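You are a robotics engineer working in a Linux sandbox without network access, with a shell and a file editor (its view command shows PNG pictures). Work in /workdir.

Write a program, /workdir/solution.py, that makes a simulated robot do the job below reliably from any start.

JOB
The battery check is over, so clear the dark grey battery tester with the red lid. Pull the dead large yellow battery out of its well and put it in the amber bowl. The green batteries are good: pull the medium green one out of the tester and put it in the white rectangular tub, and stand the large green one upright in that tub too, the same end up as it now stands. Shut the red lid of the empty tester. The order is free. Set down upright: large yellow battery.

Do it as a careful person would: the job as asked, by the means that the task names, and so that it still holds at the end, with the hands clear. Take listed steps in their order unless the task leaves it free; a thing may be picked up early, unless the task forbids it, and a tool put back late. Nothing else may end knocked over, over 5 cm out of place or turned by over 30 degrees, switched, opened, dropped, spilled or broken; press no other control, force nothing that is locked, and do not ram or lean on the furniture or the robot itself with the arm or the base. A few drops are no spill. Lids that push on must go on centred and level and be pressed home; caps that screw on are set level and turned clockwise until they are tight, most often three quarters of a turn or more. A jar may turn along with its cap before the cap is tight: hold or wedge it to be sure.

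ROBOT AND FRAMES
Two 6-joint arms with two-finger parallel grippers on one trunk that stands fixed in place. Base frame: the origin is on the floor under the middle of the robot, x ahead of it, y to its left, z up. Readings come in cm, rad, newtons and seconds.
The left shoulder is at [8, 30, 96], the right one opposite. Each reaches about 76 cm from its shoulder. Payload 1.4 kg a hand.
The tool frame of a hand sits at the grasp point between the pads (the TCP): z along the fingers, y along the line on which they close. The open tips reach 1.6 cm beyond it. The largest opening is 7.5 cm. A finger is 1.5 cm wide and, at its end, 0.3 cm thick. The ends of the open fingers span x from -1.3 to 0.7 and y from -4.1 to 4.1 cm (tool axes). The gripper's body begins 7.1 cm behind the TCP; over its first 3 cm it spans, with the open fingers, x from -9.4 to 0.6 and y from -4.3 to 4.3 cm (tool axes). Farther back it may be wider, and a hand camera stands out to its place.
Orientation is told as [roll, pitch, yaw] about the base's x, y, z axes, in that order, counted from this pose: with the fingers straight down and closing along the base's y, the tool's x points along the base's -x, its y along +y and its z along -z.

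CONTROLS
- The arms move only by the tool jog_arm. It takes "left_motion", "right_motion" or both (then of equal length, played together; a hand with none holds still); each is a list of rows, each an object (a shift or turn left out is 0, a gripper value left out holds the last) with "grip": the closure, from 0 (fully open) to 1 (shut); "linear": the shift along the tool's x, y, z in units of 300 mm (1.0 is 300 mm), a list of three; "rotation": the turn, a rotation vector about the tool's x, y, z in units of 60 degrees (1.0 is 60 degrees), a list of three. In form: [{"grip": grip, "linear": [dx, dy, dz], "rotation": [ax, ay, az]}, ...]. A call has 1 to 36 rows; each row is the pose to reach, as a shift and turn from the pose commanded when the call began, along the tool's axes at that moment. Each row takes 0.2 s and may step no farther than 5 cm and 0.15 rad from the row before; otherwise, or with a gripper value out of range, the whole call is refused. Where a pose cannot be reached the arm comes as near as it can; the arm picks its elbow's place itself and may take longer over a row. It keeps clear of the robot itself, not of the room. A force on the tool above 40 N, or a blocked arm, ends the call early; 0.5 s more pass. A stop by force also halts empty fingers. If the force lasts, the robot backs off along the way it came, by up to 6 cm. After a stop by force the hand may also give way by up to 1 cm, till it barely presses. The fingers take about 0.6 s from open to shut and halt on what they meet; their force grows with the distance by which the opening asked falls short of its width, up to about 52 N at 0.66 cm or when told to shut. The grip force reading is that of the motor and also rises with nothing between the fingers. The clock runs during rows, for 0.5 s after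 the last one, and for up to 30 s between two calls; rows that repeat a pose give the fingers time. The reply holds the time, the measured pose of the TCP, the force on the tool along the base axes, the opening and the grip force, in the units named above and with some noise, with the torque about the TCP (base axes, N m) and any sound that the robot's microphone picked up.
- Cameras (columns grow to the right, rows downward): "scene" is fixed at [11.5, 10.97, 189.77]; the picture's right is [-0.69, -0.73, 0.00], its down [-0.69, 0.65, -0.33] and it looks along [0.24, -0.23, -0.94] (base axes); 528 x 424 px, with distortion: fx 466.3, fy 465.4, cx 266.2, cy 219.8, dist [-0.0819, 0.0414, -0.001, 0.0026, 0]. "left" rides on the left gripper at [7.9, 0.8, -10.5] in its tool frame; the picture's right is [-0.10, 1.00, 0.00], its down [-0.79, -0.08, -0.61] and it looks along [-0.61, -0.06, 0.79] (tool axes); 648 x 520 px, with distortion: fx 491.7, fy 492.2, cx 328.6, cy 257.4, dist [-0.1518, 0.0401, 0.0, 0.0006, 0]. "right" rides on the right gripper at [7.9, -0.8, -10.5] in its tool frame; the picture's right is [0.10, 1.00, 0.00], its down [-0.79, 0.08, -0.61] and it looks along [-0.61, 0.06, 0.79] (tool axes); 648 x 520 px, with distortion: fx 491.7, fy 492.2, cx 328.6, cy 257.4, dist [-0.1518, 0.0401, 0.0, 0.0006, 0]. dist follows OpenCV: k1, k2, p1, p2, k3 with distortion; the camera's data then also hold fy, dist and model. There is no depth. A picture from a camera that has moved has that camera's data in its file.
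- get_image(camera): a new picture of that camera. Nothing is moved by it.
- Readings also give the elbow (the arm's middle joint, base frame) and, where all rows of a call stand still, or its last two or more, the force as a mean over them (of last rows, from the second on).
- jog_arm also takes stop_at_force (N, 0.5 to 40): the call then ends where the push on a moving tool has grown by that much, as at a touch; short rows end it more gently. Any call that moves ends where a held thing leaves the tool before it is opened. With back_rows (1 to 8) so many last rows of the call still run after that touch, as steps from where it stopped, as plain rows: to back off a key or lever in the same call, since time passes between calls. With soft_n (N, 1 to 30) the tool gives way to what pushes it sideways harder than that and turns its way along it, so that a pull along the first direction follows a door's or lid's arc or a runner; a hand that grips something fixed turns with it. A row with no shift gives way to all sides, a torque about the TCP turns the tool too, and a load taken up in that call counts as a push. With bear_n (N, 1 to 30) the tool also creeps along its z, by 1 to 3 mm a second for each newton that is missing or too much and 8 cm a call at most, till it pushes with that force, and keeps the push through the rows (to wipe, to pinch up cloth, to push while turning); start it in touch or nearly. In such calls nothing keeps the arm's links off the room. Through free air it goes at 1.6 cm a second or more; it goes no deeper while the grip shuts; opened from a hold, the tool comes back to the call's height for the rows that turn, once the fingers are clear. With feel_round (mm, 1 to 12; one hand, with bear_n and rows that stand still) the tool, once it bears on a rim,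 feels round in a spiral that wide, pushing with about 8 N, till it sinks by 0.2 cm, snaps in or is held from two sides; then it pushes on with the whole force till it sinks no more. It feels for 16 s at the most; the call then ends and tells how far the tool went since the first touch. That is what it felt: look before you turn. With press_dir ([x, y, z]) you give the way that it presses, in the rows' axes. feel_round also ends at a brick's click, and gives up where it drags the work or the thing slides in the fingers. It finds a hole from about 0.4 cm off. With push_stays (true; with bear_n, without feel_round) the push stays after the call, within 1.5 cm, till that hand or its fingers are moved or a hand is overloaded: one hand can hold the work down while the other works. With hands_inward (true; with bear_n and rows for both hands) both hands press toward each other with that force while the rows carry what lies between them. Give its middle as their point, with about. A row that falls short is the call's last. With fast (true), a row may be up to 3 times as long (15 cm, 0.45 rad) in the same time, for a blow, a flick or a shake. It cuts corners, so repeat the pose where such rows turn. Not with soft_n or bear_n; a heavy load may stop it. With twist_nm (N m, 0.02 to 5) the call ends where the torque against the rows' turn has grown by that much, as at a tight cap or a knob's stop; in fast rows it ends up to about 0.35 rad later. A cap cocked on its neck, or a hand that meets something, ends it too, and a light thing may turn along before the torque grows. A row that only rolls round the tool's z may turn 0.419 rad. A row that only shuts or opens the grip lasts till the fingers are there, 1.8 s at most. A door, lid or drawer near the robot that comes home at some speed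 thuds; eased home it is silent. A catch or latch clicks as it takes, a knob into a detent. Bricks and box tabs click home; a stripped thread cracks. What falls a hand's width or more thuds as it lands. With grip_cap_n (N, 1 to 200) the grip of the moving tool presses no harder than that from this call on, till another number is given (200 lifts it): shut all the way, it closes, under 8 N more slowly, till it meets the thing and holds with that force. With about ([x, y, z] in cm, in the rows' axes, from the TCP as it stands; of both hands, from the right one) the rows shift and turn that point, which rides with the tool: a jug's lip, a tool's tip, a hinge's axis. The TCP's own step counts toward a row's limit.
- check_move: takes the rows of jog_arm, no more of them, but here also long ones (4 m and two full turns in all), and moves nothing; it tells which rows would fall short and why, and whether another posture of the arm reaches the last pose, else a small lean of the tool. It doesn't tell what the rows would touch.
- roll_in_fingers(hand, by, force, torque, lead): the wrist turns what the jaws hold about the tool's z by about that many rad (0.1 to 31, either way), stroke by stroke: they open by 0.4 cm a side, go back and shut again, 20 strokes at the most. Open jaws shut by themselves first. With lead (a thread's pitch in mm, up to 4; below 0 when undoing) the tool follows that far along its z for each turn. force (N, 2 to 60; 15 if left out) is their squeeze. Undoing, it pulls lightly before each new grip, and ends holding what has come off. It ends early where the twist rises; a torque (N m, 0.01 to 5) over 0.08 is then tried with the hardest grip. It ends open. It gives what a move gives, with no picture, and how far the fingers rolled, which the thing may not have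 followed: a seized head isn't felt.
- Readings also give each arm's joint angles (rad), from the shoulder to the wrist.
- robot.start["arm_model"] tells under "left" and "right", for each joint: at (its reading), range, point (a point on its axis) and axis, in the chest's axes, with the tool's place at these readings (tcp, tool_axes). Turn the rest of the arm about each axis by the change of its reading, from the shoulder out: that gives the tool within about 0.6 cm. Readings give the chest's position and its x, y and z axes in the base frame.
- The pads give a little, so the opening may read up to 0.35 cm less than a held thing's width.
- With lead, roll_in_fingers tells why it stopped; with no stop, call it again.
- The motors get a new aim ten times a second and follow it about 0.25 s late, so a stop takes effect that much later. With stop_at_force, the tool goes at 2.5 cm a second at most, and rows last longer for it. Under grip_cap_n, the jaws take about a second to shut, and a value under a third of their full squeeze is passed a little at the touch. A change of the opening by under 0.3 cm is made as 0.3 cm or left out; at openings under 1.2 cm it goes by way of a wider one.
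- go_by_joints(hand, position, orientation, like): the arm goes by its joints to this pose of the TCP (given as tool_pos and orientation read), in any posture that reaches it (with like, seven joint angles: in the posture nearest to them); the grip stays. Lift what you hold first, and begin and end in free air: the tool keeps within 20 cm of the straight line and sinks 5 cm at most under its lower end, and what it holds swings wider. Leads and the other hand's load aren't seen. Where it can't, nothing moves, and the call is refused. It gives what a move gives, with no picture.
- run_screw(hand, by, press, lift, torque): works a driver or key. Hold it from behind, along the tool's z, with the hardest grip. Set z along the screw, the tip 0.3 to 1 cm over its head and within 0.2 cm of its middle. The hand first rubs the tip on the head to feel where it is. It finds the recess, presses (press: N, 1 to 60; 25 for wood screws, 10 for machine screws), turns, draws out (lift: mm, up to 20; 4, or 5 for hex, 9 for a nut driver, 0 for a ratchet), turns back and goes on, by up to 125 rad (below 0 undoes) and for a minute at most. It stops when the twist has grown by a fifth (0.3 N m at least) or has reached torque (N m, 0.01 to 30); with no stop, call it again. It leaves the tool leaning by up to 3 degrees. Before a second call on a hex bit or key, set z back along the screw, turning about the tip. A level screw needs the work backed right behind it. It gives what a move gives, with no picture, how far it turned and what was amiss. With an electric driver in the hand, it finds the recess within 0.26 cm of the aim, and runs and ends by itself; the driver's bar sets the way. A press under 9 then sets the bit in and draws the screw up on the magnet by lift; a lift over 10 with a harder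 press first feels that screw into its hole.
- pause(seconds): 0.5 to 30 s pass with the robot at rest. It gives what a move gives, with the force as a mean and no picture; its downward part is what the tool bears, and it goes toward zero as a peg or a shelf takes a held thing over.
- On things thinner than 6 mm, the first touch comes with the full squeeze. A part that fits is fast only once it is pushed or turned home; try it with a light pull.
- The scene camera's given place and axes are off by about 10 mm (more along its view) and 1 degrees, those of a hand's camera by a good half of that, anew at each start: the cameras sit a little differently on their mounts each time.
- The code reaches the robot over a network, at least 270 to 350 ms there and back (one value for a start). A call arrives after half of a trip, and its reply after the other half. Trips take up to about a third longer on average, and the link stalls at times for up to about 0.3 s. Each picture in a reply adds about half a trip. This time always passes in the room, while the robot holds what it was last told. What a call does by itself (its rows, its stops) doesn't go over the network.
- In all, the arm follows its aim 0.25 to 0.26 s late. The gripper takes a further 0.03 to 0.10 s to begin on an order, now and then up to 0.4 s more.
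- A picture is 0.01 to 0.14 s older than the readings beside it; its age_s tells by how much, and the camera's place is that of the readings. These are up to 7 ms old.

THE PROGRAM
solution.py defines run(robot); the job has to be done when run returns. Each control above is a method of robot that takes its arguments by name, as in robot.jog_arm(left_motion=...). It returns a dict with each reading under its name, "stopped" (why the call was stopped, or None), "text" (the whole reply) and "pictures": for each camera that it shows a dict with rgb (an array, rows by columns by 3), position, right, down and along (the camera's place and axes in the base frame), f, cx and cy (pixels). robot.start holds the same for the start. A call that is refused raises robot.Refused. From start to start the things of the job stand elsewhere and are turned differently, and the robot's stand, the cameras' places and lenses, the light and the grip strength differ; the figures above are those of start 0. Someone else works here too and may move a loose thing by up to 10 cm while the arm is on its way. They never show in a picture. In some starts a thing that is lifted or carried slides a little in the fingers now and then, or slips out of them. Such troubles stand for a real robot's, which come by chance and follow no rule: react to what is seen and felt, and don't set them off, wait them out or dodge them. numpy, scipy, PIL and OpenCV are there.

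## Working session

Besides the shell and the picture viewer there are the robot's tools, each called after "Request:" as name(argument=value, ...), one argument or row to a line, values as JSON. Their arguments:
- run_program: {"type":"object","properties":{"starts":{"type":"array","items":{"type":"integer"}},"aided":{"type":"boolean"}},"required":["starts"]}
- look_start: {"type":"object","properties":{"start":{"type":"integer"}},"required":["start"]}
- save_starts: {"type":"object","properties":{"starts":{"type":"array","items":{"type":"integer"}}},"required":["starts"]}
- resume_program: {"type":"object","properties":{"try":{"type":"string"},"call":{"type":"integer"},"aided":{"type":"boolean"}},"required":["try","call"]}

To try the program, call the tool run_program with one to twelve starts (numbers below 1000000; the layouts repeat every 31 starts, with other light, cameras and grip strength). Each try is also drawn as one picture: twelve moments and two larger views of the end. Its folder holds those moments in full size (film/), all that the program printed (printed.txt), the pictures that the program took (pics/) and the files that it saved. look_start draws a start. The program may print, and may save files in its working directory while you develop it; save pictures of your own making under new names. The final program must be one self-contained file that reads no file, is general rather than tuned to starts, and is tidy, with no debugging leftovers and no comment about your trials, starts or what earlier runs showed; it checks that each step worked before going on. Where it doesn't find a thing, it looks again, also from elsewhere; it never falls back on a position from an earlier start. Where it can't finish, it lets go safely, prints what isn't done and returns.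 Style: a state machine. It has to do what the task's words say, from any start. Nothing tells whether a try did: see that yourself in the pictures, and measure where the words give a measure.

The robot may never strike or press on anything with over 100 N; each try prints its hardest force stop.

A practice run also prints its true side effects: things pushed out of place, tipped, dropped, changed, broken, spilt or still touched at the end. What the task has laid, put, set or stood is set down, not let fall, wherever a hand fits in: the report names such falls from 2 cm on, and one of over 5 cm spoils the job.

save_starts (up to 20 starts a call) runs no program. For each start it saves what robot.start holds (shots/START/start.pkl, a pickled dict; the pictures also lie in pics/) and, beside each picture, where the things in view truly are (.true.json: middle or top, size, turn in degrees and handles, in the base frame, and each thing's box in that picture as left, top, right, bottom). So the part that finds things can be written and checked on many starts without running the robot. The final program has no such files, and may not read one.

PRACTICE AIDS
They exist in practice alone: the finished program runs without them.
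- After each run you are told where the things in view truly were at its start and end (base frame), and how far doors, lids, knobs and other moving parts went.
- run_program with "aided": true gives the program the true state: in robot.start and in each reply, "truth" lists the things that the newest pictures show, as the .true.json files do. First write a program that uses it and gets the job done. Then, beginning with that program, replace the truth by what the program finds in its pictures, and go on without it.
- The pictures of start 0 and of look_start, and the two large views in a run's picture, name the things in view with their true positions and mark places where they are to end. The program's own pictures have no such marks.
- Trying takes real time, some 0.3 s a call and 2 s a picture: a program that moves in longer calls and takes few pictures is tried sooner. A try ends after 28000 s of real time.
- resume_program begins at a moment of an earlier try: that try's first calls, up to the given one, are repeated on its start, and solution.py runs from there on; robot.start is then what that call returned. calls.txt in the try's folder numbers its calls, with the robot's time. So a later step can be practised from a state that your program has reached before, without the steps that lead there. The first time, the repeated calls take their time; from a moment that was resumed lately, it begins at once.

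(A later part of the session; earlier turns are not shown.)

```bash
cd /workdir; cat src/10_geometry.py src/20_arm.py
```

```text
"""Clear the battery tester: sort the three batteries and shut the lid.

The scene camera maps the counter. The hand cameras find the batteries, guide the
grasps and check every step. Lengths are in cm, angles in rad, all in the base frame.
"""
from collections import Counter, namedtuple
from contextlib import suppress
from copy import copy
from itertools import product, takewhile

import cv2
import numpy as np
from scipy.ndimage import map_coordinates
from scipy.optimize import least_squares
from scipy.spatial.transform import Rotation

UP = np.array([0.0, 0.0, 1.0])
FINGERS_DOWN = np.diag([-1.0, 1.0, -1.0])
COUNTER = 91.4
FULL_OPENING = 7.5
DEG = np.pi / 180


class Setback(Exception):
    """A step did not work as planned."""


# ---------------------------------------------------------------- geometry

def rot(vector):
    return cv2.Rodrigues(np.array(vector, float))[0]


def rotvec(matrix):
    return Rotation.from_matrix(matrix).as_rotvec()


def norm(vector):
    return np.linalg.norm(vector, axis=-1)


def unit(vector):
    return vector / (norm(vector)[..., None] + 1e-12)


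def wrap(angle):
    return (angle + np.pi) % (2 * np.pi) - np.pi


def heading(yaw):
    return np.array([np.cos(yaw), np.sin(yaw), 0.0])


def bearing(vector):
    return np.arctan2(vector[1], vector[0])


def between(start, end):
    """The shortest turn, as a rotation vector, from one direction to another."""
    normal = np.cross(start, end)
    return unit(normal) * np.arctan2(norm(normal), start @ end)


def without(vector, direction):
    return vector - (vector @ direction) * direction


def tool_axes(yaw, tilt):
    """Axes of a tool whose fingers lean by tilt from straight down toward the heading yaw."""
    return rot(yaw * UP) @ rot([0, -tilt, 0]) @ FINGERS_DOWN


def ahead(axes):
    """The level direction in which the fingers of a tool point."""
    return heading(bearing(axes[:, 2]))


class Pose(namedtuple("Pose", "p R")):
    """A place and its axes."""

    def __matmul__(self, other):
        return Pose(self.p + self.R @ other.p, self.R @ other.R)

    def inverse(self):
        return Pose(-self.R.T @ self.p, self.R.T)

    def outer(self, points):
        return np.asarray(points, float) @ self.R.T + self.p

    def inner(self, points):
        return (np.asarray(points, float) - self.p) @ self.R

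    def shifted(self, by):
        return Pose(self.p + by, self.R)

    def turned(self, by, pivot):
        turn = rot(by)
        return Pose(pivot + turn @ (self.p - pivot), turn @ self.R)

    def toward(self, other, share):
        return Pose(self.p + share * (other.p - self.p), self.R @ rot(share * rotvec(self.R.T @ other.R)))

    def steps_to(self, other, shift, turn):
        """Evenly spaced poses up to the other one, less than this shift and this turn apart."""
        count = 1 + int(max(norm(other.p - self.p) / shift, norm(rotvec(self.R.T @ other.R)) / turn))
        return [self.toward(other, step / count) for step in range(1, count + 1)]


ORIGIN = Pose(np.zeros(3), np.eye(3))


def level(place, yaw=0.0):
    return Pose(np.array(place, float), rot(yaw * UP))


# ---------------------------------------------------------------- arms

class Arm:
    """Kinematics of one arm, built from the robot's own arm model."""

    def __init__(self, model, chest):
        real = norm(np.array(model["axis"])) > 0.5
        self.at = np.array(model["at"])[real]
        self.range = np.array(model["range"])[real]
        self.points = np.array(model["point"])[real] + chest
        self.axes = unit(np.array(model["axis"])[real])
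        self.tool = Pose(np.array(model["tcp"]) + chest, rot(rotvec(np.array(model["tool_axes"]).T)))
        base, shoulder, elbow, forearm, hand, roll = self.points
        wrist = hand + self.axes[4] * ((roll - hand) @ self.axes[4])
        self.base, self.wrist = base, self.tool.inner(wrist)
        self.shoulder = norm((shoulder - base)[:2]), shoulder[2]
        self.links = norm(np.diff([shoulder, elbow, forearm, wrist], axis=0))
        self.zero = self.angles(self.tool)[0]
        self.signs = np.array([np.sign(wrap(self.angles(self.forward(self.at + step))[0] - self.zero) @ step)
                               for step in 0.01 * np.eye(6)])

    def angles(self, pose):
        upper, fore, last = self.links
        wrist = pose.outer(self.wrist)
        swing = bearing(wrist - self.base)
        out, fingers = heading(swing), pose.R[:, 2]
        pitch = np.arctan2(fingers[2], fingers @ out)
        side = np.arcsin(np.clip(fingers[1] * out[0] - fingers[0] * out[1], -1, 1))
        far = (wrist - self.base) @ out - self.shoulder[0] - last * np.cos(pitch)
        high = wrist[2] - self.shoulder[1] - last * np.sin(pitch)
        span = np.hypot(far, high)
        bend = np.arccos(np.clip((span ** 2 - upper ** 2 - fore ** 2) / (2 * upper * fore), -1, 1))
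        lift = np.arctan2(high, far) + np.arctan2(fore * np.sin(bend), upper + fore * np.cos(bend))
        across = np.cos(pitch) * UP - np.sin(pitch) * out
        roll = np.arctan2(across @ pose.R[:, 1], -across @ pose.R[:, 0])
        return np.array([swing, lift, bend, pitch - lift + bend, side, roll]), upper + fore - span

    def inverse(self, pose):
        """Joint angles for a pose, and the reach that is left over."""
        angles, spare = self.angles(pose)
        return self.at + self.signs * wrap(angles - self.zero), spare

    def forearm(self, pose):
        """Points from the elbow to the wrist."""
        swing, lift, bend = self.angles(pose)[0][:3]
        elbow = np.r_[self.base[:2], self.shoulder[1]] + self.shoulder[0] * heading(swing)
        elbow += self.links[0] * (np.cos(lift) * heading(swing) + np.sin(lift) * UP)
        joint = elbow + self.links[1] * (np.cos(lift - bend) * heading(swing) + np.sin(lift - bend) * UP)
        return np.vstack([np.linspace(elbow, joint, 7), pose.outer(self.wrist)])

    def chain(self, joints):
        """How each link has moved from where the model has it."""
        links = [ORIGIN]
        for point, axis, turn in zip(self.points, self.axes, joints - self.at):
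            links.append(links[-1] @ ORIGIN.turned(axis * turn, point))
        return links[1:]

    def forward(self, joints):
        return self.chain(joints)[-1] @ self.tool

    def skeleton(self, joints):
        return np.array([link.outer(point) for link, point in zip(self.chain(joints), self.points)])


class Hand:
    """One hand. Its poses are true ones: the readings with the measured errors taken out."""

    FRICTION = np.array([0.004, 0.010, 0.007, 0.006, 0.005, 0.005])
    STIFFNESS = np.array([8000, 8000, 8000, 1200, 1200, 1200])
    ERRORS = np.array([0.01, 0.01, 0.01, 0.05, 0.03, 0.05, 2.5, 2.5, 0.4])

    def __init__(self, robot, side):
        self.robot, self.side, self.reply = robot, side, robot.start
        self.arm = Arm(robot.start["arm_model"][side], np.array(robot.start["chest position"]))
        self.told_mount = self.read_pose().inverse() @ camera_pose(robot.start["pictures"][side])
        self.mount = self.told_mount
        self.offsets, self.shift = np.zeros(6), np.zeros(3)
        self.calibrated = self.heard_click = False
        self.resync()

    def read_pose(self):
        axes = Rotation.from_euler("xyz", self.reply[self.side + "_orientation"]).as_matrix()
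        return Pose(np.array(self.reply[self.side + "_tool_pos"], float), axes @ FINGERS_DOWN)

    def resync(self):
        """Take the pose that is read as the one commanded, as after a call that ended early."""
        self.command = self.read_pose()
        self.joints = self.arm.inverse(self.command)[0]
        self.sag, self.drag = np.zeros(6), np.zeros(6)

    def true(self, joints):
        return self.arm.forward(joints + self.offsets).shifted(self.shift)

    @property
    def pose(self):
        return self.true(self.arm.inverse(self.read_pose())[0])

    @property
    def goal(self):
        return self.true(self.joints)

    @property
    def width(self):
        return self.reply[self.side + "_width"]

    @property
    def squeeze(self):
        return self.reply[self.side + "_finger_force"]

    def body(self):
        """Centres and radii of spheres that cover the arm and the hand."""
        pose = self.pose
        bones = self.arm.skeleton(self.solve(pose)[0] + self.offsets) + self.shift
        bones = np.insert(bones, 5, 1.9 * bones[4] - 0.9 * pose.outer(self.arm.wrist), 0)
        spheres = [(point, 4.6) for ends in zip(bones, bones[1:]) for point in np.linspace(*ends, 7)]
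        return spheres + [(pose.outer(sphere[:3]), sphere[3] + 0.6) for sphere in hand_spheres(self.width)]

    def solve(self, pose):
        """Joint readings for a pose, and how far inside the arm's range it lies (cm)."""
        joints, spare = self.arm.inverse(pose.shifted(-self.shift))
        joints = joints - self.offsets
        room = min((joints - self.arm.range[:, 0]).min(), (self.arm.range[:, 1] - joints).min())
        return joints, min(spare, 20 * room)

    def margin(self, *poses):
        return min(self.solve(pose)[1] for pose in poses)

    def radial(self, point):
        return bearing(point - self.arm.base)

    def distance(self, point):
        return norm((point - self.arm.base)[:2])

    def within_reach(self, pose):
        """The pose, as far as is needed tilted forward if it is steep, else drawn toward the arm's base."""
        out, options = heading(self.radial(pose.p)), [pose]
        while self.margin(pose) < 1 and len(options) < 20:
            steep = pose.R[:, 2] @ out < 0.6
            pose = pose.turned(3 * DEG * np.cross(out, UP), pose.p) if steep else pose.shifted(-out)
            options.append(pose)
        return options[np.argmax([self.margin(option) - 0.03 * count for count, option in enumerate(options)])]

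    def play(self, path, opening=None):
        """Run through joint goals, leading each by the friction that it has to overcome."""
        aims = [self.command]
        for joints in path:
            self.drag = np.clip(self.drag + joints - self.joints, -self.FRICTION, self.FRICTION)
            self.joints = joints
            led = np.clip(joints + self.sag + self.drag, *(self.arm.range + [0.03, -0.03]).T)
            aims += aims[-1].steps_to(self.arm.forward(led), 4.7, 0.14)
        grip = {} if opening is None else {"grip": 1 - opening / FULL_OPENING}
        for first in range(1, len(aims), 36):
            steps = [self.command.inverse() @ aim for aim in aims[first:first + 36]]
            rows = [{"linear": list(step.p / 30), "rotation": list(rotvec(step.R) / (60 * DEG)), **grip}
                    for step in steps]
            try:
                self.reply = self.robot.jog_arm(**{self.side + "_motion": rows})
            except self.robot.Refused as refusal:
                self.resync()
                raise Setback(f"a move was refused: {refusal}")
            self.command = aims[first + len(rows) - 1]
            self.heard_click |= "click" in self.reply["text"]
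            if self.reply["stopped"] or "out of reach" in self.reply["text"]:
                self.resync()
                raise Setback(f"the {self.side} arm stopped: {self.reply['stopped'] or 'out of reach'}")

    def move(self, *poses, pace=2.0, opening=None):
        """Go in straight lines through the poses, by pace cm a row."""
        way = [self.goal]
        for pose in poses:
            way += way[-1].steps_to(pose, pace, 0.04 * pace)
        if self.margin(way[-1]) < 0 or self.margin(*way[1:]) < -2:
            raise Setback(f"a pose is beyond the {self.side} arm")
        self.play([self.solve(pose)[0] for pose in way[1:]], opening)

    def swing(self, pose, opening=None, pace=2.5):
        """Go to a pose by the joints, in free air."""
        joints, start = self.solve(pose)[0], self.goal
        rows = int(2 + max(norm(pose.p - start.p) / pace, np.abs(joints - self.joints).max() / 0.06,
                           norm(rotvec(start.R.T @ pose.R)) / 0.08))
        self.play(list(np.linspace(self.joints, joints, rows + 1)[1:]), opening)

    def settle(self, within=0.15):
        """Take out what friction and load leave between the goal and the pose that is read."""
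        for _ in range(4):
            if norm(self.pose.p - self.goal.p) < within:
                break
            error = self.joints - self.arm.inverse(self.read_pose())[0]
            self.sag = np.clip(self.sag + 0.8 * error, -0.06, 0.06)
            self.play([self.joints])

    def grip(self, opening):
        self.play([self.joints] * 3, opening)

    def touch_down(self, most):
        """Go down in short steps until the hand no longer follows. Gives whether it met something."""
        for _ in range(int(most / 0.7)):
            high = self.pose.p[2]
            self.move(self.goal.shifted(-0.7 * UP), pace=0.35)
            if high - self.pose.p[2] < 0.25 and self.pose.p[2] - self.goal.p[2] > 0.9:
                return True
        return False

    def press(self, forces):
        """Bear down with each force in turn, easing off in between, until something clicks or the hand sinks.

        Each joint is led by what it will yield. The robot may end a hard push early, which does no harm.
        """
        start, high = self.read_pose(), self.pose.p[2]
        rest, self.sag = self.arm.inverse(start)[0], np.zeros(6)
        heights = np.array([self.arm.forward(rest + step).p[2] for step in 1e-4 * np.eye(6)])
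        yields = (heights - self.arm.forward(rest).p[2]) / 1e-4 / self.STIFFNESS
        for force in forces:
            if self.heard_click or self.pose.p[2] < high - 1.3:
                break
            rising = np.linspace(2, force, 1 + len(start.steps_to(self.arm.forward(rest - force * yields), 4.2, 0.125)))
            with suppress(Setback):
                self.play([rest - now * yields for now in np.r_[rising, force, rising[::-1]]])

    def look(self):
        picture = self.robot.get_image(camera=self.side)["pictures"][self.side]
        joints = self.arm.inverse(camera_pose(picture) @ self.told_mount.inverse())[0]
        return HandView(picture, self, joints)

    def calibrate(self, view, seen, known):
        """Find the errors of the readings from a thing that was seen at one pose and stands at another."""
        from_tool = view.tool.inverse() @ seen

        def misfit(errors):
            now = self.arm.forward(view.joints + errors[:6]).shifted(errors[6:]) @ from_tool
            return np.r_[(now.p - known.p) / 0.1, rotvec(now.R @ known.R.T) / [0.005, 0.005, 0.03],
                         errors / self.ERRORS]

        errors = least_squares(misfit, np.zeros(9)).x
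        self.offsets, self.shift, self.calibrated = errors[:6], errors[6:], True
```

```bash
cd /workdir; cat src/30_vision.py
```

```text
# ---------------------------------------------------------------- pictures

LABEL_TINTS = {"green": (-2.2, 2.2, 0.0), "yellow": (-1.2, 2.7, -1.5)}


def camera_pose(picture):
    axes = np.c_[picture["right"], picture["down"], picture["along"]]
    return Pose(np.array(picture["position"], float), rot(rotvec(axes)))


def ramp(value, low, high):
    return np.clip((value - low) / (high - low), 0, 1)


def sample(image, pixels):
    return map_coordinates(image, [pixels[..., 1], pixels[..., 0]], order=1, mode="nearest")


class View:
    """A picture with its camera's pose and a map for each colour that is looked for."""

    def __init__(self, picture, camera=None, blur=0.6):
        self.picture, self.camera = picture, camera or camera_pose(picture)
        self.focal = np.array([picture["f"], picture.get("fy", picture["f"])])
        self.centre = np.array([picture["cx"], picture["cy"]])
        self.dist = np.array(picture.get("dist", np.zeros(5)), float)
        self.image = image = cv2.GaussianBlur(picture["rgb"].astype(np.float32), (0, 0), blur)
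        self.hidden, self.screens = np.zeros(image.shape[:2], bool), []
        r, g, b = np.moveaxis(image / (image.max(2, keepdims=True) + 12), 2, 0)
        light = np.log(image.mean(2) + 8) / 1.2
        self.maps = {
            "red": ramp(r - g - 0.6 * np.abs(g - b), 0.1, 0.36),
            "orange": ramp(r - b, 0.3, 0.5) * ramp(r - g, 0.1, 0.2) * ramp(g - b, 0.03, 0.1),
            "yellow": ramp(np.minimum(r, g) - b - 0.8 * np.maximum(np.abs(r - g) - 0.2, 0), 0.15, 0.5),
            "green": ramp(g - r - 1.5 * np.maximum(b - g, 0), 0.03, 0.28),
            "pale": light,
            "dark": -light,
            "bare": light,
        }

    def label_view(self, colour, distance):
        """This view with a map for labels that far away, in which their print is filled in."""
        size = 2 * int(0.4 * self.focal[0] / distance) + 1
        disc = cv2.getStructuringElement(cv2.MORPH_ELLIPSE, (size, size))
        tint = self.image @ np.float32(LABEL_TINTS[colour]) / (cv2.GaussianBlur(self.image.max(2), (0, 0), 10) + 12)
        view = copy(self)
        view.maps = {**self.maps, colour: 0.55 * np.tanh(cv2.morphologyEx(tint, cv2.MORPH_CLOSE, disc) / 0.45)}
        return view

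    def project(self, points):
        local = self.camera.inner(points)
        depth = np.maximum(local[..., 2], 0.1)
        x, y = local[..., 0] / depth, local[..., 1] / depth
        k1, k2, p1, p2, k3 = self.dist
        r2 = np.minimum(x * x + y * y, 1.5)
        gain = 1 + r2 * (k1 + r2 * (k2 + r2 * k3))
        return self.centre + self.focal * np.stack([x * (gain + 2 * p1 * y) + p2 * (r2 + 2 * x * x),
                                                    y * (gain + 2 * p2 * x) + p1 * (r2 + 2 * y * y)], -1)

    def on_plane(self, pixel, height):
        """The point at that height which the pixel shows, or None if it looks over the plane."""
        flat = ((np.array(pixel, float) - self.centre) / self.focal).reshape(1, 1, 2)
        ray = self.camera.R @ np.r_[cv2.undistortPoints(flat, np.eye(3), self.dist).ravel(), 1]
        length = (height - self.camera.p[2]) / (ray[2] or 1e-9)
        return self.camera.p + length * ray if 0 < length < 200 else None

    def shows(self, pixels):
        size = np.array(self.hidden.shape[::-1])
        column, row = np.moveaxis(np.clip(pixels, 0, size - 1).astype(int), -1, 0)
        return ((pixels > 2) & (pixels < size - 3)).all(-1) & ~self.hidden[row, column]

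    def screened(self, points):
        """Which of these points lie behind one of the things listed as screens."""
        behind = np.zeros(len(points), bool)
        for model, pose in self.screens:
            eye = pose.inner(self.camera.p)
            for part in model.parts:
                length = part.hit(eye, pose.inner(points) - eye)
                behind |= (length > 0) & (length < 1)
        return behind

    def sees(self, points):
        return self.shows(self.project(points)) & ~self.screened(points)


class HandView(View):
    """A picture from a hand camera, in which the gripper hides a part."""

    def __init__(self, picture, hand, joints):
        super().__init__(picture, blur=0.9)
        self.hand, self.joints, self.width = hand, joints, hand.width
        self.place()

    def place(self):
        """Set the camera's pose and the gripper's mask from the hand's present calibration."""
        self.tool = self.hand.true(self.joints)
        self.camera = self.tool @ self.hand.mount
        mask = np.zeros(self.hidden.shape, np.uint8)
        for corners in Fingers(self.width).faces():
            rim = np.vstack([np.linspace(a, b, 6) for a, b in zip(corners, np.roll(corners, -1, 0))])
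            cv2.fillPoly(mask, [self.project(self.tool.outer(rim)).astype(np.int32)], 1)
        self.hidden = cv2.dilate(mask, np.ones((7, 7), np.uint8)) > 0


# ---------------------------------------------------------------- shapes

class Box:
    def __init__(self, colour, low, high, pose=ORIGIN):
        self.colour, self.ends, self.pose = colour, np.array([low, high], float), pose

    def hit(self, eye, rays):
        rays = rays @ self.pose.R
        along = (self.ends - self.pose.inner(eye))[:, None] / np.where(np.abs(rays) < 1e-9, 1e-9, rays)
        enter, leave = along.min(0).max(1), along.max(0).min(1)
        return np.where(enter <= leave, enter, np.inf)

    def edges(self, eye):
        points, ways = [], []
        for axis, way in enumerate(np.eye(3)):
            low, high = self.ends[:, axis]
            steps = np.linspace(low, high, max(2, int((high - low) / 0.4) + 1))[1:-1]
            for picks in ((0, 0), (0, 1), (1, 0), (1, 1)):
                corner = self.ends[np.roll((0,) + picks, axis), range(3)] * (1 - way)
                points.append(corner + steps[:, None] * way)
                ways.append(np.tile(way, (len(steps), 1)))
        return self.pose.outer(np.vstack(points)), np.vstack(ways) @ self.pose.R.T


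class Cylinder:
    def __init__(self, colour, radius, low, high, centre=(0, 0)):
        self.colour, self.radius, self.ends, self.centre = colour, radius, (low, high), np.r_[centre, 0.0]

    def hit(self, eye, rays):
        eye = eye - self.centre
        a, b = (rays[:, :2] ** 2).sum(1) + 1e-12, rays[:, :2] @ eye[:2]
        square = b * b - a * (eye[:2] @ eye[:2] - self.radius ** 2)
        half = np.sqrt(np.maximum(square, 0))
        caps = (np.array(self.ends) - eye[2])[:, None] / np.where(np.abs(rays[:, 2]) < 1e-9, 1e-9, rays[:, 2])
        enter, leave = np.maximum((-b - half) / a, caps.min(0)), np.minimum((half - b) / a, caps.max(0))
        return np.where((square > 0) & (enter <= leave), enter, np.inf)

    def edges(self, eye):
        eye = eye - self.centre
        graze = np.arccos(min(1, self.radius / (norm(eye[:2]) + 1e-9)))
        heights = np.linspace(*self.ends, max(4, int((self.ends[1] - self.ends[0]) / 0.2) + 2))[1:-1]
        angles = bearing(eye) + np.linspace(0, 2 * np.pi, 32, endpoint=False)
        ring = np.c_[np.cos(angles), np.sin(angles), 0 * angles]
        points = [self.radius * heading(bearing(eye) + turn) + heights[:, None] * UP for turn in (-graze, graze)]
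        points += [self.radius * ring + end * UP for end in self.ends]
        ways = [np.tile(UP, (2 * len(heights), 1))] + [np.cross(UP, ring)] * 2
        return np.vstack(points) + self.centre, np.vstack(ways)


class Model:
    """Coloured solids. Where two colours meet in a view, the first of them in COLOURS marks the edge.

    A bare part may be lighter or darker than what lies behind it; a plain one only hides things.
    """

    COLOURS = ("red", "yellow", "green", "pale", "dark", "bare", "plain")
    DARK, BARE, PLAIN = 4, 5, 6

    def __init__(self, parts):
        self.parts = parts
        self.ranks = np.array([self.COLOURS.index(part.colour) for part in parts])

    def cast(self, eye, points):
        """Colour rank and index of the part that each line of sight meets first; past the last if none."""
        lengths = np.array([part.hit(eye, points - eye) for part in self.parts])
        first, met = lengths.argmin(0), np.isfinite(lengths.min(0))
        return np.where(met, self.ranks[first], len(self.COLOURS)), np.where(met, first, len(self.parts))

    def outline(self, eye):
        """Points on the edges seen from eye, the way out of their colour, and that colour's rank."""
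        edges = [part.edges(eye) for part in self.parts]
        points = np.vstack([edge[0] for edge in edges])
        owner = np.repeat(range(len(edges)), [len(edge[0]) for edge in edges])
        normals = unit(np.cross(np.vstack([edge[1] for edge in edges]), points - eye))
        (a, part_a), (b, part_b) = self.cast(eye, points + 0.01 * normals), self.cast(eye, points - 0.01 * normals)
        first, second = np.minimum(a, b), np.maximum(a, b)
        keep = (a != b) & ((part_a == owner) | (part_b == owner)) & (first < self.PLAIN)
        keep &= (first != self.DARK) | (second != self.PLAIN)
        return points[keep], (normals * np.where(a < b, -1, 1)[:, None])[keep], first[keep]


class Fingers:
    """The outline of the two fingers as the hand's own camera sees it, in the tool frame."""

    CORNERS = np.array([[-5.26, 0, -5.0], [-0.66, 0, 1.57], [0.63, 0, 1.6], [0.63, 0.27, 1.6],
                        [0.66, 0.74, -1.11], [0.68, 2.55, -5.5], [0.68, 2.6, -7.5], [0.68, 0, -7.5]])
    POINTS_PER_EDGE = (16, 3, 2, 8, 10)

    def __init__(self, width):
        self.sides = [(self.CORNERS + [0, width / 2, 0]) * [1, side, 1] for side in (-1, 1)]

    def faces(self):
        palm = np.array([[0.6, -6, -5.9], [0.6, 6, -5.9], [0.6, 6, -10], [0.6, -6, -10]])
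        return self.sides + [corners[[0, 1, 2, 7]] for corners in self.sides] + [palm]

    def outline(self, eye):
        points, normals = [], []
        for side, corners in zip((-1, 1), self.sides):
            for a, b, count in zip(corners, corners[1:], self.POINTS_PER_EDGE):
                points.append(np.linspace(a, b, 2 * count + 1)[1::2])
                normals.append(side * unit(np.cross(b - a, points[-1] - eye)))
        points = np.vstack(points)
        return points, np.vstack(normals), np.full(len(points), Model.DARK)


# ---------------------------------------------------------------- fitting shapes to pictures

def trace(view, model, pose):
    """The model's outline in the picture: its points, their pixels, outward normals and colour ranks."""
    points, normals, ranks = model.outline(pose.inner(view.camera.p))
    pixels = view.project(pose.outer(points))
    return points, pixels, unit(view.project(pose.outer(points + 0.05 * normals)) - pixels), ranks


def find_edges(view, model, pose, reach):
    """Look across the outline for the edges. Gives points, edge pixels, normals and edge strengths."""
    points, pixels, normals, ranks = trace(view, model, pose)
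    seen = view.sees(pose.outer(points))
    points, pixels, normals, ranks = points[seen], pixels[seen], normals[seen], ranks[seen]
    steps = np.arange(-reach - 1, reach + 1.01, 0.5)
    profile = np.zeros((len(points), len(steps)))
    for rank in set(ranks):
        own = ranks == rank
        profile[own] = sample(view.maps[Model.COLOURS[rank]], pixels[own, None] + steps[:, None] * normals[own, None])
    fall, steps = profile[:, :-4] - profile[:, 4:], steps[2:-2]
    fall[ranks == Model.BARE] = 2 * np.abs(fall[ranks == Model.BARE])
    best = np.clip((fall * np.exp(-0.5 * (steps / reach) ** 2)).argmax(1), 1, len(steps) - 2)
    before, peak, after = (fall[range(len(best)), best + k] for k in (-1, 0, 1))
    offset = steps[best] + 0.25 * np.clip((before - after) / np.minimum(before - 2 * peak + after, -1e-9), -2, 2)
    strength = ramp(peak, 0.06, 0.25) * np.where(ranks > 2, 0.6, 1)
    return points, pixels + offset[:, None] * normals, normals, strength


def fit(sights, pose, pivot, spread, reaches=(16, 12, 8, 5, 4, 3), start=None):
    """Move a pose until the models lie on their edges in the (view, model) sights.

    The rows of spread are the likely shifts and turns (about pivot). The search begins at
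    the place of start, if given. Gives the pose and the share of the outline that was found.
    """
    def moved(amounts):
        twist = amounts @ spread
        return pose.turned(twist[3:], pivot).shifted(twist[:3])

    def gaps(amounts):
        now = moved(amounts)
        return np.concatenate([((view.project(now.outer(points)) - pixels) * normals).sum(1)
                               for (view, _), (points, pixels, normals, _) in zip(sights, edges)])

    amounts, free = np.linalg.pinv(spread[:, :3].T) @ ((start or pose).p - pose.p), np.eye(len(spread))
    for reach in reaches:
        edges = [find_edges(view, model, moved(amounts), reach) for view, model in sights]
        strength = np.concatenate([edge[3] for edge in edges])
        if len(strength) < 20:
            return pose, 0.0
        for _ in range(3):
            gap = gaps(amounts)
            slope = np.array([gaps(amounts + 1e-3 * step) - gap for step in free]) / 1e-3
            weighted = slope * strength ** 2 / ((reach / 4) ** 2 + gap ** 2)
            amounts = amounts - np.linalg.solve(weighted @ slope.T + free, weighted @ gap + amounts)
    return moved(amounts), np.mean((np.abs(gaps(amounts)) < reaches[-1] / 2) & (strength > 0.15))


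def spread_of(shifts, turns, axes=np.eye(3)):
    return np.diag(np.r_[shifts, turns]) @ np.kron(np.eye(2), axes.T)


def slide(view, model, pose, span, cell):
    """The pixel shift, within span, at which the model's outline meets most contrast, and that contrast."""
    points, pixels, normals, ranks = trace(view, model, pose)
    ranks = np.where(view.screened(pose.outer(points)), -1, ranks)
    count = int(span / cell)
    score = np.zeros((2 * count + 1,) * 2)
    for rank in set(ranks) - {-1}:
        image = cv2.GaussianBlur(view.maps[Model.COLOURS[rank]], (0, 0), 0.7 * cell)[::cell, ::cell]
        free = ~view.hidden[::cell, ::cell]
        image, free = (np.pad(layer, 2 * count + 3) for layer in (image * (0.4 if rank > 2 else 1), free))
        for pixel, normal in zip(pixels[ranks == rank] / cell + count + 3, normals[ranks == rank]):
            ends = np.round([pixel - 1.5 * normal, pixel + 1.5 * normal]).astype(int)
            if ends.min() >= 0 and (ends.max(0) + 2 * count < image.shape[::-1]).all():
                inner, outer = (np.s_[row:row + 2 * count + 1, column:column + 2 * count + 1] for column, row in ends)
                contrast = (image[inner] - image[outer]) * (free[inner] & free[outer])
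                score += np.abs(contrast) if rank == Model.BARE else contrast
    row, column = np.unravel_index(score.argmax(), score.shape)
    return (np.array([column, row]) - count) * cell, score.max() / max(len(pixels), 1)


def fit_mount(hand, views):
    """Measure where the hand's camera sits from the outline of the fingers in its pictures."""
    grid = np.stack(np.meshgrid(*[np.arange(-2, 2.01, 0.2)] * 3), -1).reshape(-1, 3)
    score, sights = -0.4 * norm(grid) ** 2, []
    for view in views:
        view, fingers = View(view.picture, hand.told_mount, blur=1.0), Fingers(view.width)
        points, _, normals, _ = trace(view, fingers, ORIGIN)
        pixels = view.project(points + grid[:, None])
        contrast = sample(view.maps["dark"], pixels - 5 * normals) - sample(view.maps["dark"], pixels + 5 * normals)
        score += np.clip(contrast, -0.2, 0.5).sum(1)
        sights.append((view, fingers))
    start = ORIGIN.shifted(grid[score.argmax()])
    tool, found = fit(sights, start, hand.told_mount.p, spread_of([0.6] * 3, [0.012] * 3), (14, 10, 6, 4, 3))
    return tool.inverse() @ hand.told_mount, found
```

```bash
cd /workdir; cat src/40_things.py
```

```text
# ---------------------------------------------------------------- the things of the job

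class Cell:
    """A battery. Its pose is that of its middle, with z toward the banded end."""

    def __init__(self, name, colour, radius, length, label, well, home, upright):
        self.name, self.colour, self.radius, self.length = name, colour, radius, length
        self.label, self.well, self.home, self.upright = label, well, home, upright
        self.in_well, self.set_down, self.sure_of_ends = well is not None, False, np.inf
        self.pose = self.last_place = None
        self.model = Model(self.parts(np.zeros(3), "bare"))
        self.rims = np.array([radius * heading(angle) + share * length * UP
                              for angle in np.arange(8) * 45 * DEG for share in (-0.5, 0, 0.5)])

    def lose(self, place):
        self.in_well, self.pose, self.last_place, self.sure_of_ends = False, None, place, 0

    def weigh_ends(self, evidence):
        """Add up what the pictures say about which end is which, and turn the pose round if they are against it."""
        if self.sure_of_ends < 2 or evidence < 0:
            self.sure_of_ends += evidence
        if self.sure_of_ends < 0:
            self.pose, self.sure_of_ends = end_for_end(self, self.pose), -self.sure_of_ends

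    def span(self, kind):
        """How far apart the fingers stay in this kind of grasp."""
        return self.length if kind == "ends" else 2 * self.radius

    def release_opening(self, held):
        return FULL_OPENING if abs(held.R[1, 2]) > 0.7 else 2 * self.radius + 1.8

    def released(self, pose):
        """Where the battery comes to rest when it is let go: one that leans a little rocks onto its end."""
        axis = pose.R[:, 2]
        if abs(axis[2]) < 0.8:
            return pose.turned(between(axis, axis * [1, 1, 0]), pose.p)
        end = np.sign(axis[2]) * axis
        return Pose(pose.p + self.length / 2 * (UP - end), np.eye(3) if axis[2] > 0 else FINGERS_DOWN)

    def height(self, pose):
        """How high the middle is over the floor when the battery rests like this."""
        return self.length / 2 * abs(pose.R[2, 2]) + self.radius * norm(pose.R[:2, 2])

    def parts(self, middle, ends):
        """The label, the band above it and the metal foot."""
        foot, top = middle[2] - self.length / 2, middle[2] + self.length / 2
        return [Cylinder(self.colour, self.radius, foot + 0.04, foot + self.label, middle[:2]),
                Cylinder(ends, self.radius, foot + self.label, top - 0.15, middle[:2]),
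                Cylinder(ends, self.radius - 0.03, foot, foot + 0.04, middle[:2])]


class Tester:
    """The battery tester. Its frame lies on the counter under the lid's hinge, x pointing behind it."""

    NAME, LEAST_SCORE = "tester", 0.5
    HINGE = np.array([0, 0, 7.7])
    MIDDLE = np.array([-3, 0, 5.0])
    LID_OPEN = 100 * DEG
    BODY = [Box("dark", [-7.89, -5.97, 0], [0.38, 5.97, 1.07]),
            Box("dark", [-7.89, -5.97, 1], [-5.93, 5.97, 2.52]),
            Box("dark", [-0.4, -2.93, 1], [0.4, 2.93, 7.2]),
            Box("pale", [-7.6, -5.21, 2.52], [-5.83, 1.55, 2.54]),
            Cylinder("dark", 2.13, 1, 2.79, (-3, 3.4)),
            Cylinder("dark", 1.68, 1, 3.93, (-3, -0.8)),
            Cylinder("dark", 1.08, 1, 3.8, (-3, -4.09))]

    def __init__(self):
        self.pose, self.lid = None, self.LID_OPEN

    def lid_parts(self, angle):
        pose = Pose(self.HINGE, rot([0, angle, 0]))
        return [Box("red", [-4.56, -5.51, -0.11], [0.29, 5.51, 0.15], pose),
                Box("red", [-6.17, -1.44, -0.11], [-4.46, 1.44, 0.15], pose)]

    def on_lid(self, angle, far):
        """The point of the lid's middle line that far from the hinge, in the tester's frame."""
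        return self.HINGE + far * np.array([-np.cos(angle), 0, np.sin(angle)])

    def model(self, cells, lid=None):
        held = [part for cell in cells if cell.in_well for part in cell.parts(cell.well, "plain")]
        return Model(self.BODY + self.lid_parts(self.lid if lid is None else lid) + held)

    def blocks(self):
        """Back, front, half width and height of the base, the wells and the lid."""
        tab = self.on_lid(self.lid, 6.2)
        return [(0.4, -7.9, 6, 2.5), (0.4, -5.1, 5.5, 3.9), (max(0.4, tab[0]), min(-0.4, tab[0]), 5.5, tab[2] + 0.2)]

    def depth(self, points):
        """How far inside the base the points lie, seen from above."""
        return ([4.15, 6] - np.abs(self.pose.inner(points)[..., :2] + [3.75, 0])).min(-1)


class Tub:
    """The white rectangular tub, with its long side along x."""

    NAME, LEAST_SCORE = "tub", 0.47
    HALF = np.array([10.0, 7.0])
    HEIGHT, FLOOR, WALL = 4.0, 0.4, 0.8
    WALLS = Model([Box("plain", [-10, -7, 0], [10, -6.7, 4]), Box("plain", [-10, 6.7, 0], [10, 7, 4]),
                   Box("plain", [-10, -7, 0], [-9.7, 7, 4]), Box("plain", [9.7, -7, 0], [10, 7, 4])])

    def __init__(self):
        self.pose = None

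    def spots(self):
        return self.pose.outer([[x, y, self.FLOOR] for x in (-5.5, -4, -2, 0, 2, 4, 5.5) for y in (-2.5, 0, 2.5)])

    def depth(self, points):
        """How far inside the rim the points lie, seen from above."""
        return (self.HALF - np.abs(self.pose.inner(points)[..., :2])).min(-1)


class Bowl:
    """The shallow amber bowl."""

    NAME, LEAST_SCORE = "bowl", 0.55
    RADIUS, HEIGHT, FLOOR, WALL = 9.8, 4.5, 0.7, 2.5

    def __init__(self):
        self.pose = None

    def spots(self):
        ring = [2 * heading(angle) for angle in np.arange(8) * 45 * DEG]
        return self.pose.outer([0 * UP] + ring) + self.FLOOR * UP

    def depth(self, points):
        """How far inside the rim the points lie, seen from above."""
        return self.RADIUS - norm(self.pose.inner(points)[..., :2])


def job_cells():
    return [Cell("large green battery", "green", 1.62, 6.1, 4.8, None, "tub", True),
            Cell("large yellow battery", "yellow", 1.62, 6.1, 4.85, np.array([-3, 3.4, 4.25]), "bowl", True),
            Cell("medium green battery", "green", 1.27, 5.0, 3.9, np.array([-3, -0.8, 4.8]), "tub", False)]


def sight_tester(view, model, guess, span):
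    """Fit the tester in a hand's picture, searching span pixels round the guess."""
    shift, _ = slide(view, model, guess, span, 4)
    middle = guess.outer(Tester.MIDDLE)
    turn = view.camera.R @ (np.array([-shift[1], shift[0], 0]) / view.focal[0])
    guess = guess.turned(turn, view.camera.p)
    return fit([(view, model)], guess, guess.outer(Tester.MIDDLE), spread_of([1.5] * 3, [0.08] * 3))


def lid_angle(view, tester, pose):
    """The angle at which the lid's outline meets most red edges."""
    def match(angle):
        _, pixels, normals, ranks = trace(view, tester.model([], angle), pose)
        red = (ranks == 0) & view.shows(pixels)
        inner, outer = (sample(view.maps["red"], pixels[red] + side * normals[red]) for side in (-2.5, 2.5))
        return (inner - outer).sum() / (red.sum() + 20)

    return max(np.arange(0, 101) * DEG, key=match)


def sight_cell(view, cell, guess, shifts, turns, axes=np.eye(3)):
    """Fit a battery in a hand's picture near a guess; shifts and turns (in these axes) tell how near."""
    ray = guess.p - view.camera.p
    pixels_per_cm = view.focal[0] / norm(ray)
    labels, spread = view.label_view(cell.colour, norm(ray)), spread_of(shifts, turns, axes)
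    starts = []
    for scale in (0.86, 0.93, 1, 1.07, 1.15):
        start = guess.shifted((scale - 1) * ray)
        shift, contrast = slide(labels, cell.model, start, 1.5 * pixels_per_cm, max(2, int(pixels_per_cm / 12)))
        starts.append((contrast, start.shifted(view.camera.R[:, :2] @ shift * scale / pixels_per_cm)))
    reaches = np.maximum(3, np.round(pixels_per_cm * np.array([0.4, 0.3, 0.2, 0.14, 0.1])))
    fits = [fit([(labels, cell.model)], guess, guess.p, spread, reaches, start)
            for _, start in sorted(starts, key=lambda pair: pair[0])[-3:]]
    pose, found = max(fits, key=lambda pair: pair[1] - 0.02 * norm((pair[0].p - guess.p) @ axes / shifts) ** 2)
    return pose, found * (label_share(view, cell.model, pose, 0) > 0.25)


def stands(pose):
    return pose.R[2, 2] > 0.975


def on_end(pose):
    return abs(pose.R[2, 2]) > 0.975


def lies(pose):
    return abs(pose.R[2, 2]) < 0.25


def has_moved(pose, before, angle):
    return norm(pose.p - before.p) > 2 or pose.R[:, 2] @ before.R[:, 2] < np.cos(angle)


def sight_resting(view, cell, guess, doubt):
    """Fit a battery that stands, lies or leans within doubt cm of a guess."""
    turns = [0.02, 0.02, 0] if on_end(guess) else [0.06, 0.06, 0.25] if lies(guess) else [0.2, 0.2, 0.2]
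    pose, found = sight_cell(view, cell, guess, [doubt, doubt, 0.35 if lies(guess) else 0.6], turns)
    if on_end(pose):
        pose = Pose(pose.p, np.eye(3) if stands(pose) else FINGERS_DOWN)
    return pose, found


def end_for_end(cell, pose):
    """The pose that leaves the label where it is and has the band at its other end."""
    return pose.turned(np.pi * pose.R[:, 0], pose.outer([0, 0, (cell.label - cell.length) / 2]))


def plus_mark(view, cell, pose):
    """How clearly the ring beyond the label bears a mark in the label's colour, from 0 to 1."""
    facing = bearing(pose.inner(view.camera.p))
    heights = cell.label - cell.length / 2 + np.linspace(0.35, 0.85, 6)
    points = pose.outer([cell.radius * heading(facing + turn) + height * UP
                         for height, turn in product(heights, np.linspace(-76, 76, 39) * DEG)])
    r, g, b = (sample(layer, view.project(points)) for layer in np.moveaxis(view.image, 2, 0))
    tints, seen = (g - (r if cell.colour == "green" else b)) / (g + 12), view.sees(points)
    marks = [ring[shown] - np.percentile(ring[shown], 70)
             for ring, shown in zip(tints.reshape(6, -1), seen.reshape(6, -1)) if shown.sum() > 6]
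    return ramp(np.percentile(np.concatenate(marks), 98.5), 0.07, 0.2) if marks else 0.0


def bare_edges(view, cell, pose):
    """The share of the outline of a battery's band and foot that lies on sharp edges, however faint."""
    points, pixels, normals, ranks = trace(view, cell.model, pose)
    bare = (ranks == Model.BARE) & view.sees(pose.outer(points))
    pixels, normals = pixels[bare, None], normals[bare, None]
    reach = 4.5 + 0.13 * view.focal[0] / norm(pose.p - view.camera.p)
    across = pixels + np.arange(-reach, reach + 0.1, 0.5)[:, None] * normals
    profile = np.mean([sample(view.maps["pale"], across + along * normals @ [[0, 1], [-1, 0]])
                       for along in np.linspace(-3, 3, 5)], 0)
    slope = profile[:, 6:] - profile[:, :-6]
    sharp = np.abs(slope[:, 6:-6] - (slope[:, :-12] + slope[:, 12:]) / 2).max(1)
    return (ramp(sharp, 0.015, 0.05).sum() + 0.8 * 4) / (len(sharp) + 4)


def end_evidence(view, cell, pose):
    """How much a picture says that a battery has its band where the pose has it, and not at the other end."""
    this, other = (bare_edges(view, cell, way) + 0.5 * plus_mark(view, cell, way)
                   for way in (pose, end_for_end(cell, pose)))
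    return this - other


def spot_cell(view, cell, pixel, floor):
    """Fit a battery to a patch of its colour. Standing is taken as likelier than lying, and that than leaning."""
    distance = norm(view.on_plane(pixel, floor + cell.radius) - view.camera.p)
    labels, pixels_per_cm = view.label_view(cell.colour, distance), view.focal[0] / distance

    def guess(tilt, yaw):
        pose = Pose(0 * UP, rot(yaw * DEG * UP) @ rot([0, tilt * DEG, 0]))
        to_middle = (cell.length - cell.label) / 2 * pose.R[:, 2]
        label = view.on_plane(pixel, floor + cell.height(pose) - to_middle[2])
        pose = pose.shifted(label + to_middle)
        shift, contrast = slide(labels, cell.model, pose, 2 * pixels_per_cm, max(2, int(pixels_per_cm / 7)))
        shifted = view.on_plane(pixel + shift, label[2])
        return contrast, pose if shifted is None else pose.shifted(shifted - label)

    groups = [[guess(0, 0), guess(180, 0)], [guess(90, yaw) for yaw in range(0, 360, 20)],
              [guess(tilt, yaw) for tilt in (30, 55, 125) for yaw in range(0, 360, 30)]]
    sights = [sight_resting(view, cell, pose, 3) for group in groups
              for _, pose in sorted(group, key=lambda pair: pair[0])[-3:]]
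    return max(sights, key=lambda pair: pair[1] + 0.16 * on_end(pair[0]) + 0.1 * lies(pair[0]))


def label_share(view, model, pose, if_unseen):
    """How much of a label, the model's first part, shows its colour where the picture should show it."""
    part, eye = model.parts[0], pose.inner(view.camera.p)
    across = np.linspace(-0.8, 0.8, 7) * part.radius
    points = np.stack(np.meshgrid(across, across, np.linspace(*part.ends, 12)[1:-1]), -1).reshape(-1, 3)
    points = points[norm(points[:, :2]) < 0.85 * part.radius] + part.centre
    pixels = view.project(pose.outer(points))
    seen = view.sees(pose.outer(points)) & (model.cast(eye, points)[1] == 0)
    return np.mean(sample(view.maps[part.colour], pixels[seen]) > 0.35) if seen.sum() > 10 else if_unseen


def blobs(view, colour, least, known=()):
    """Middle pixel and area of each patch of a colour, the largest first. Known batteries are left out."""
    mask = ((view.maps[colour] > 0.4) & ~view.hidden).astype(np.uint8)
    for cell in known:
        corners = view.project(cell.pose.outer(1.15 * cell.rims)).astype(np.int32)
        cv2.fillConvexPoly(mask, cv2.convexHull(corners), 0)
    mask = cv2.morphologyEx(mask, cv2.MORPH_CLOSE, np.ones((5, 5), np.uint8))
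    _, _, stats, middles = cv2.connectedComponentsWithStats(mask)
    areas = stats[1:, cv2.CC_STAT_AREA]
    return [(middles[1 + i], areas[i]) for i in np.argsort(-areas) if areas[i] >= least]
```

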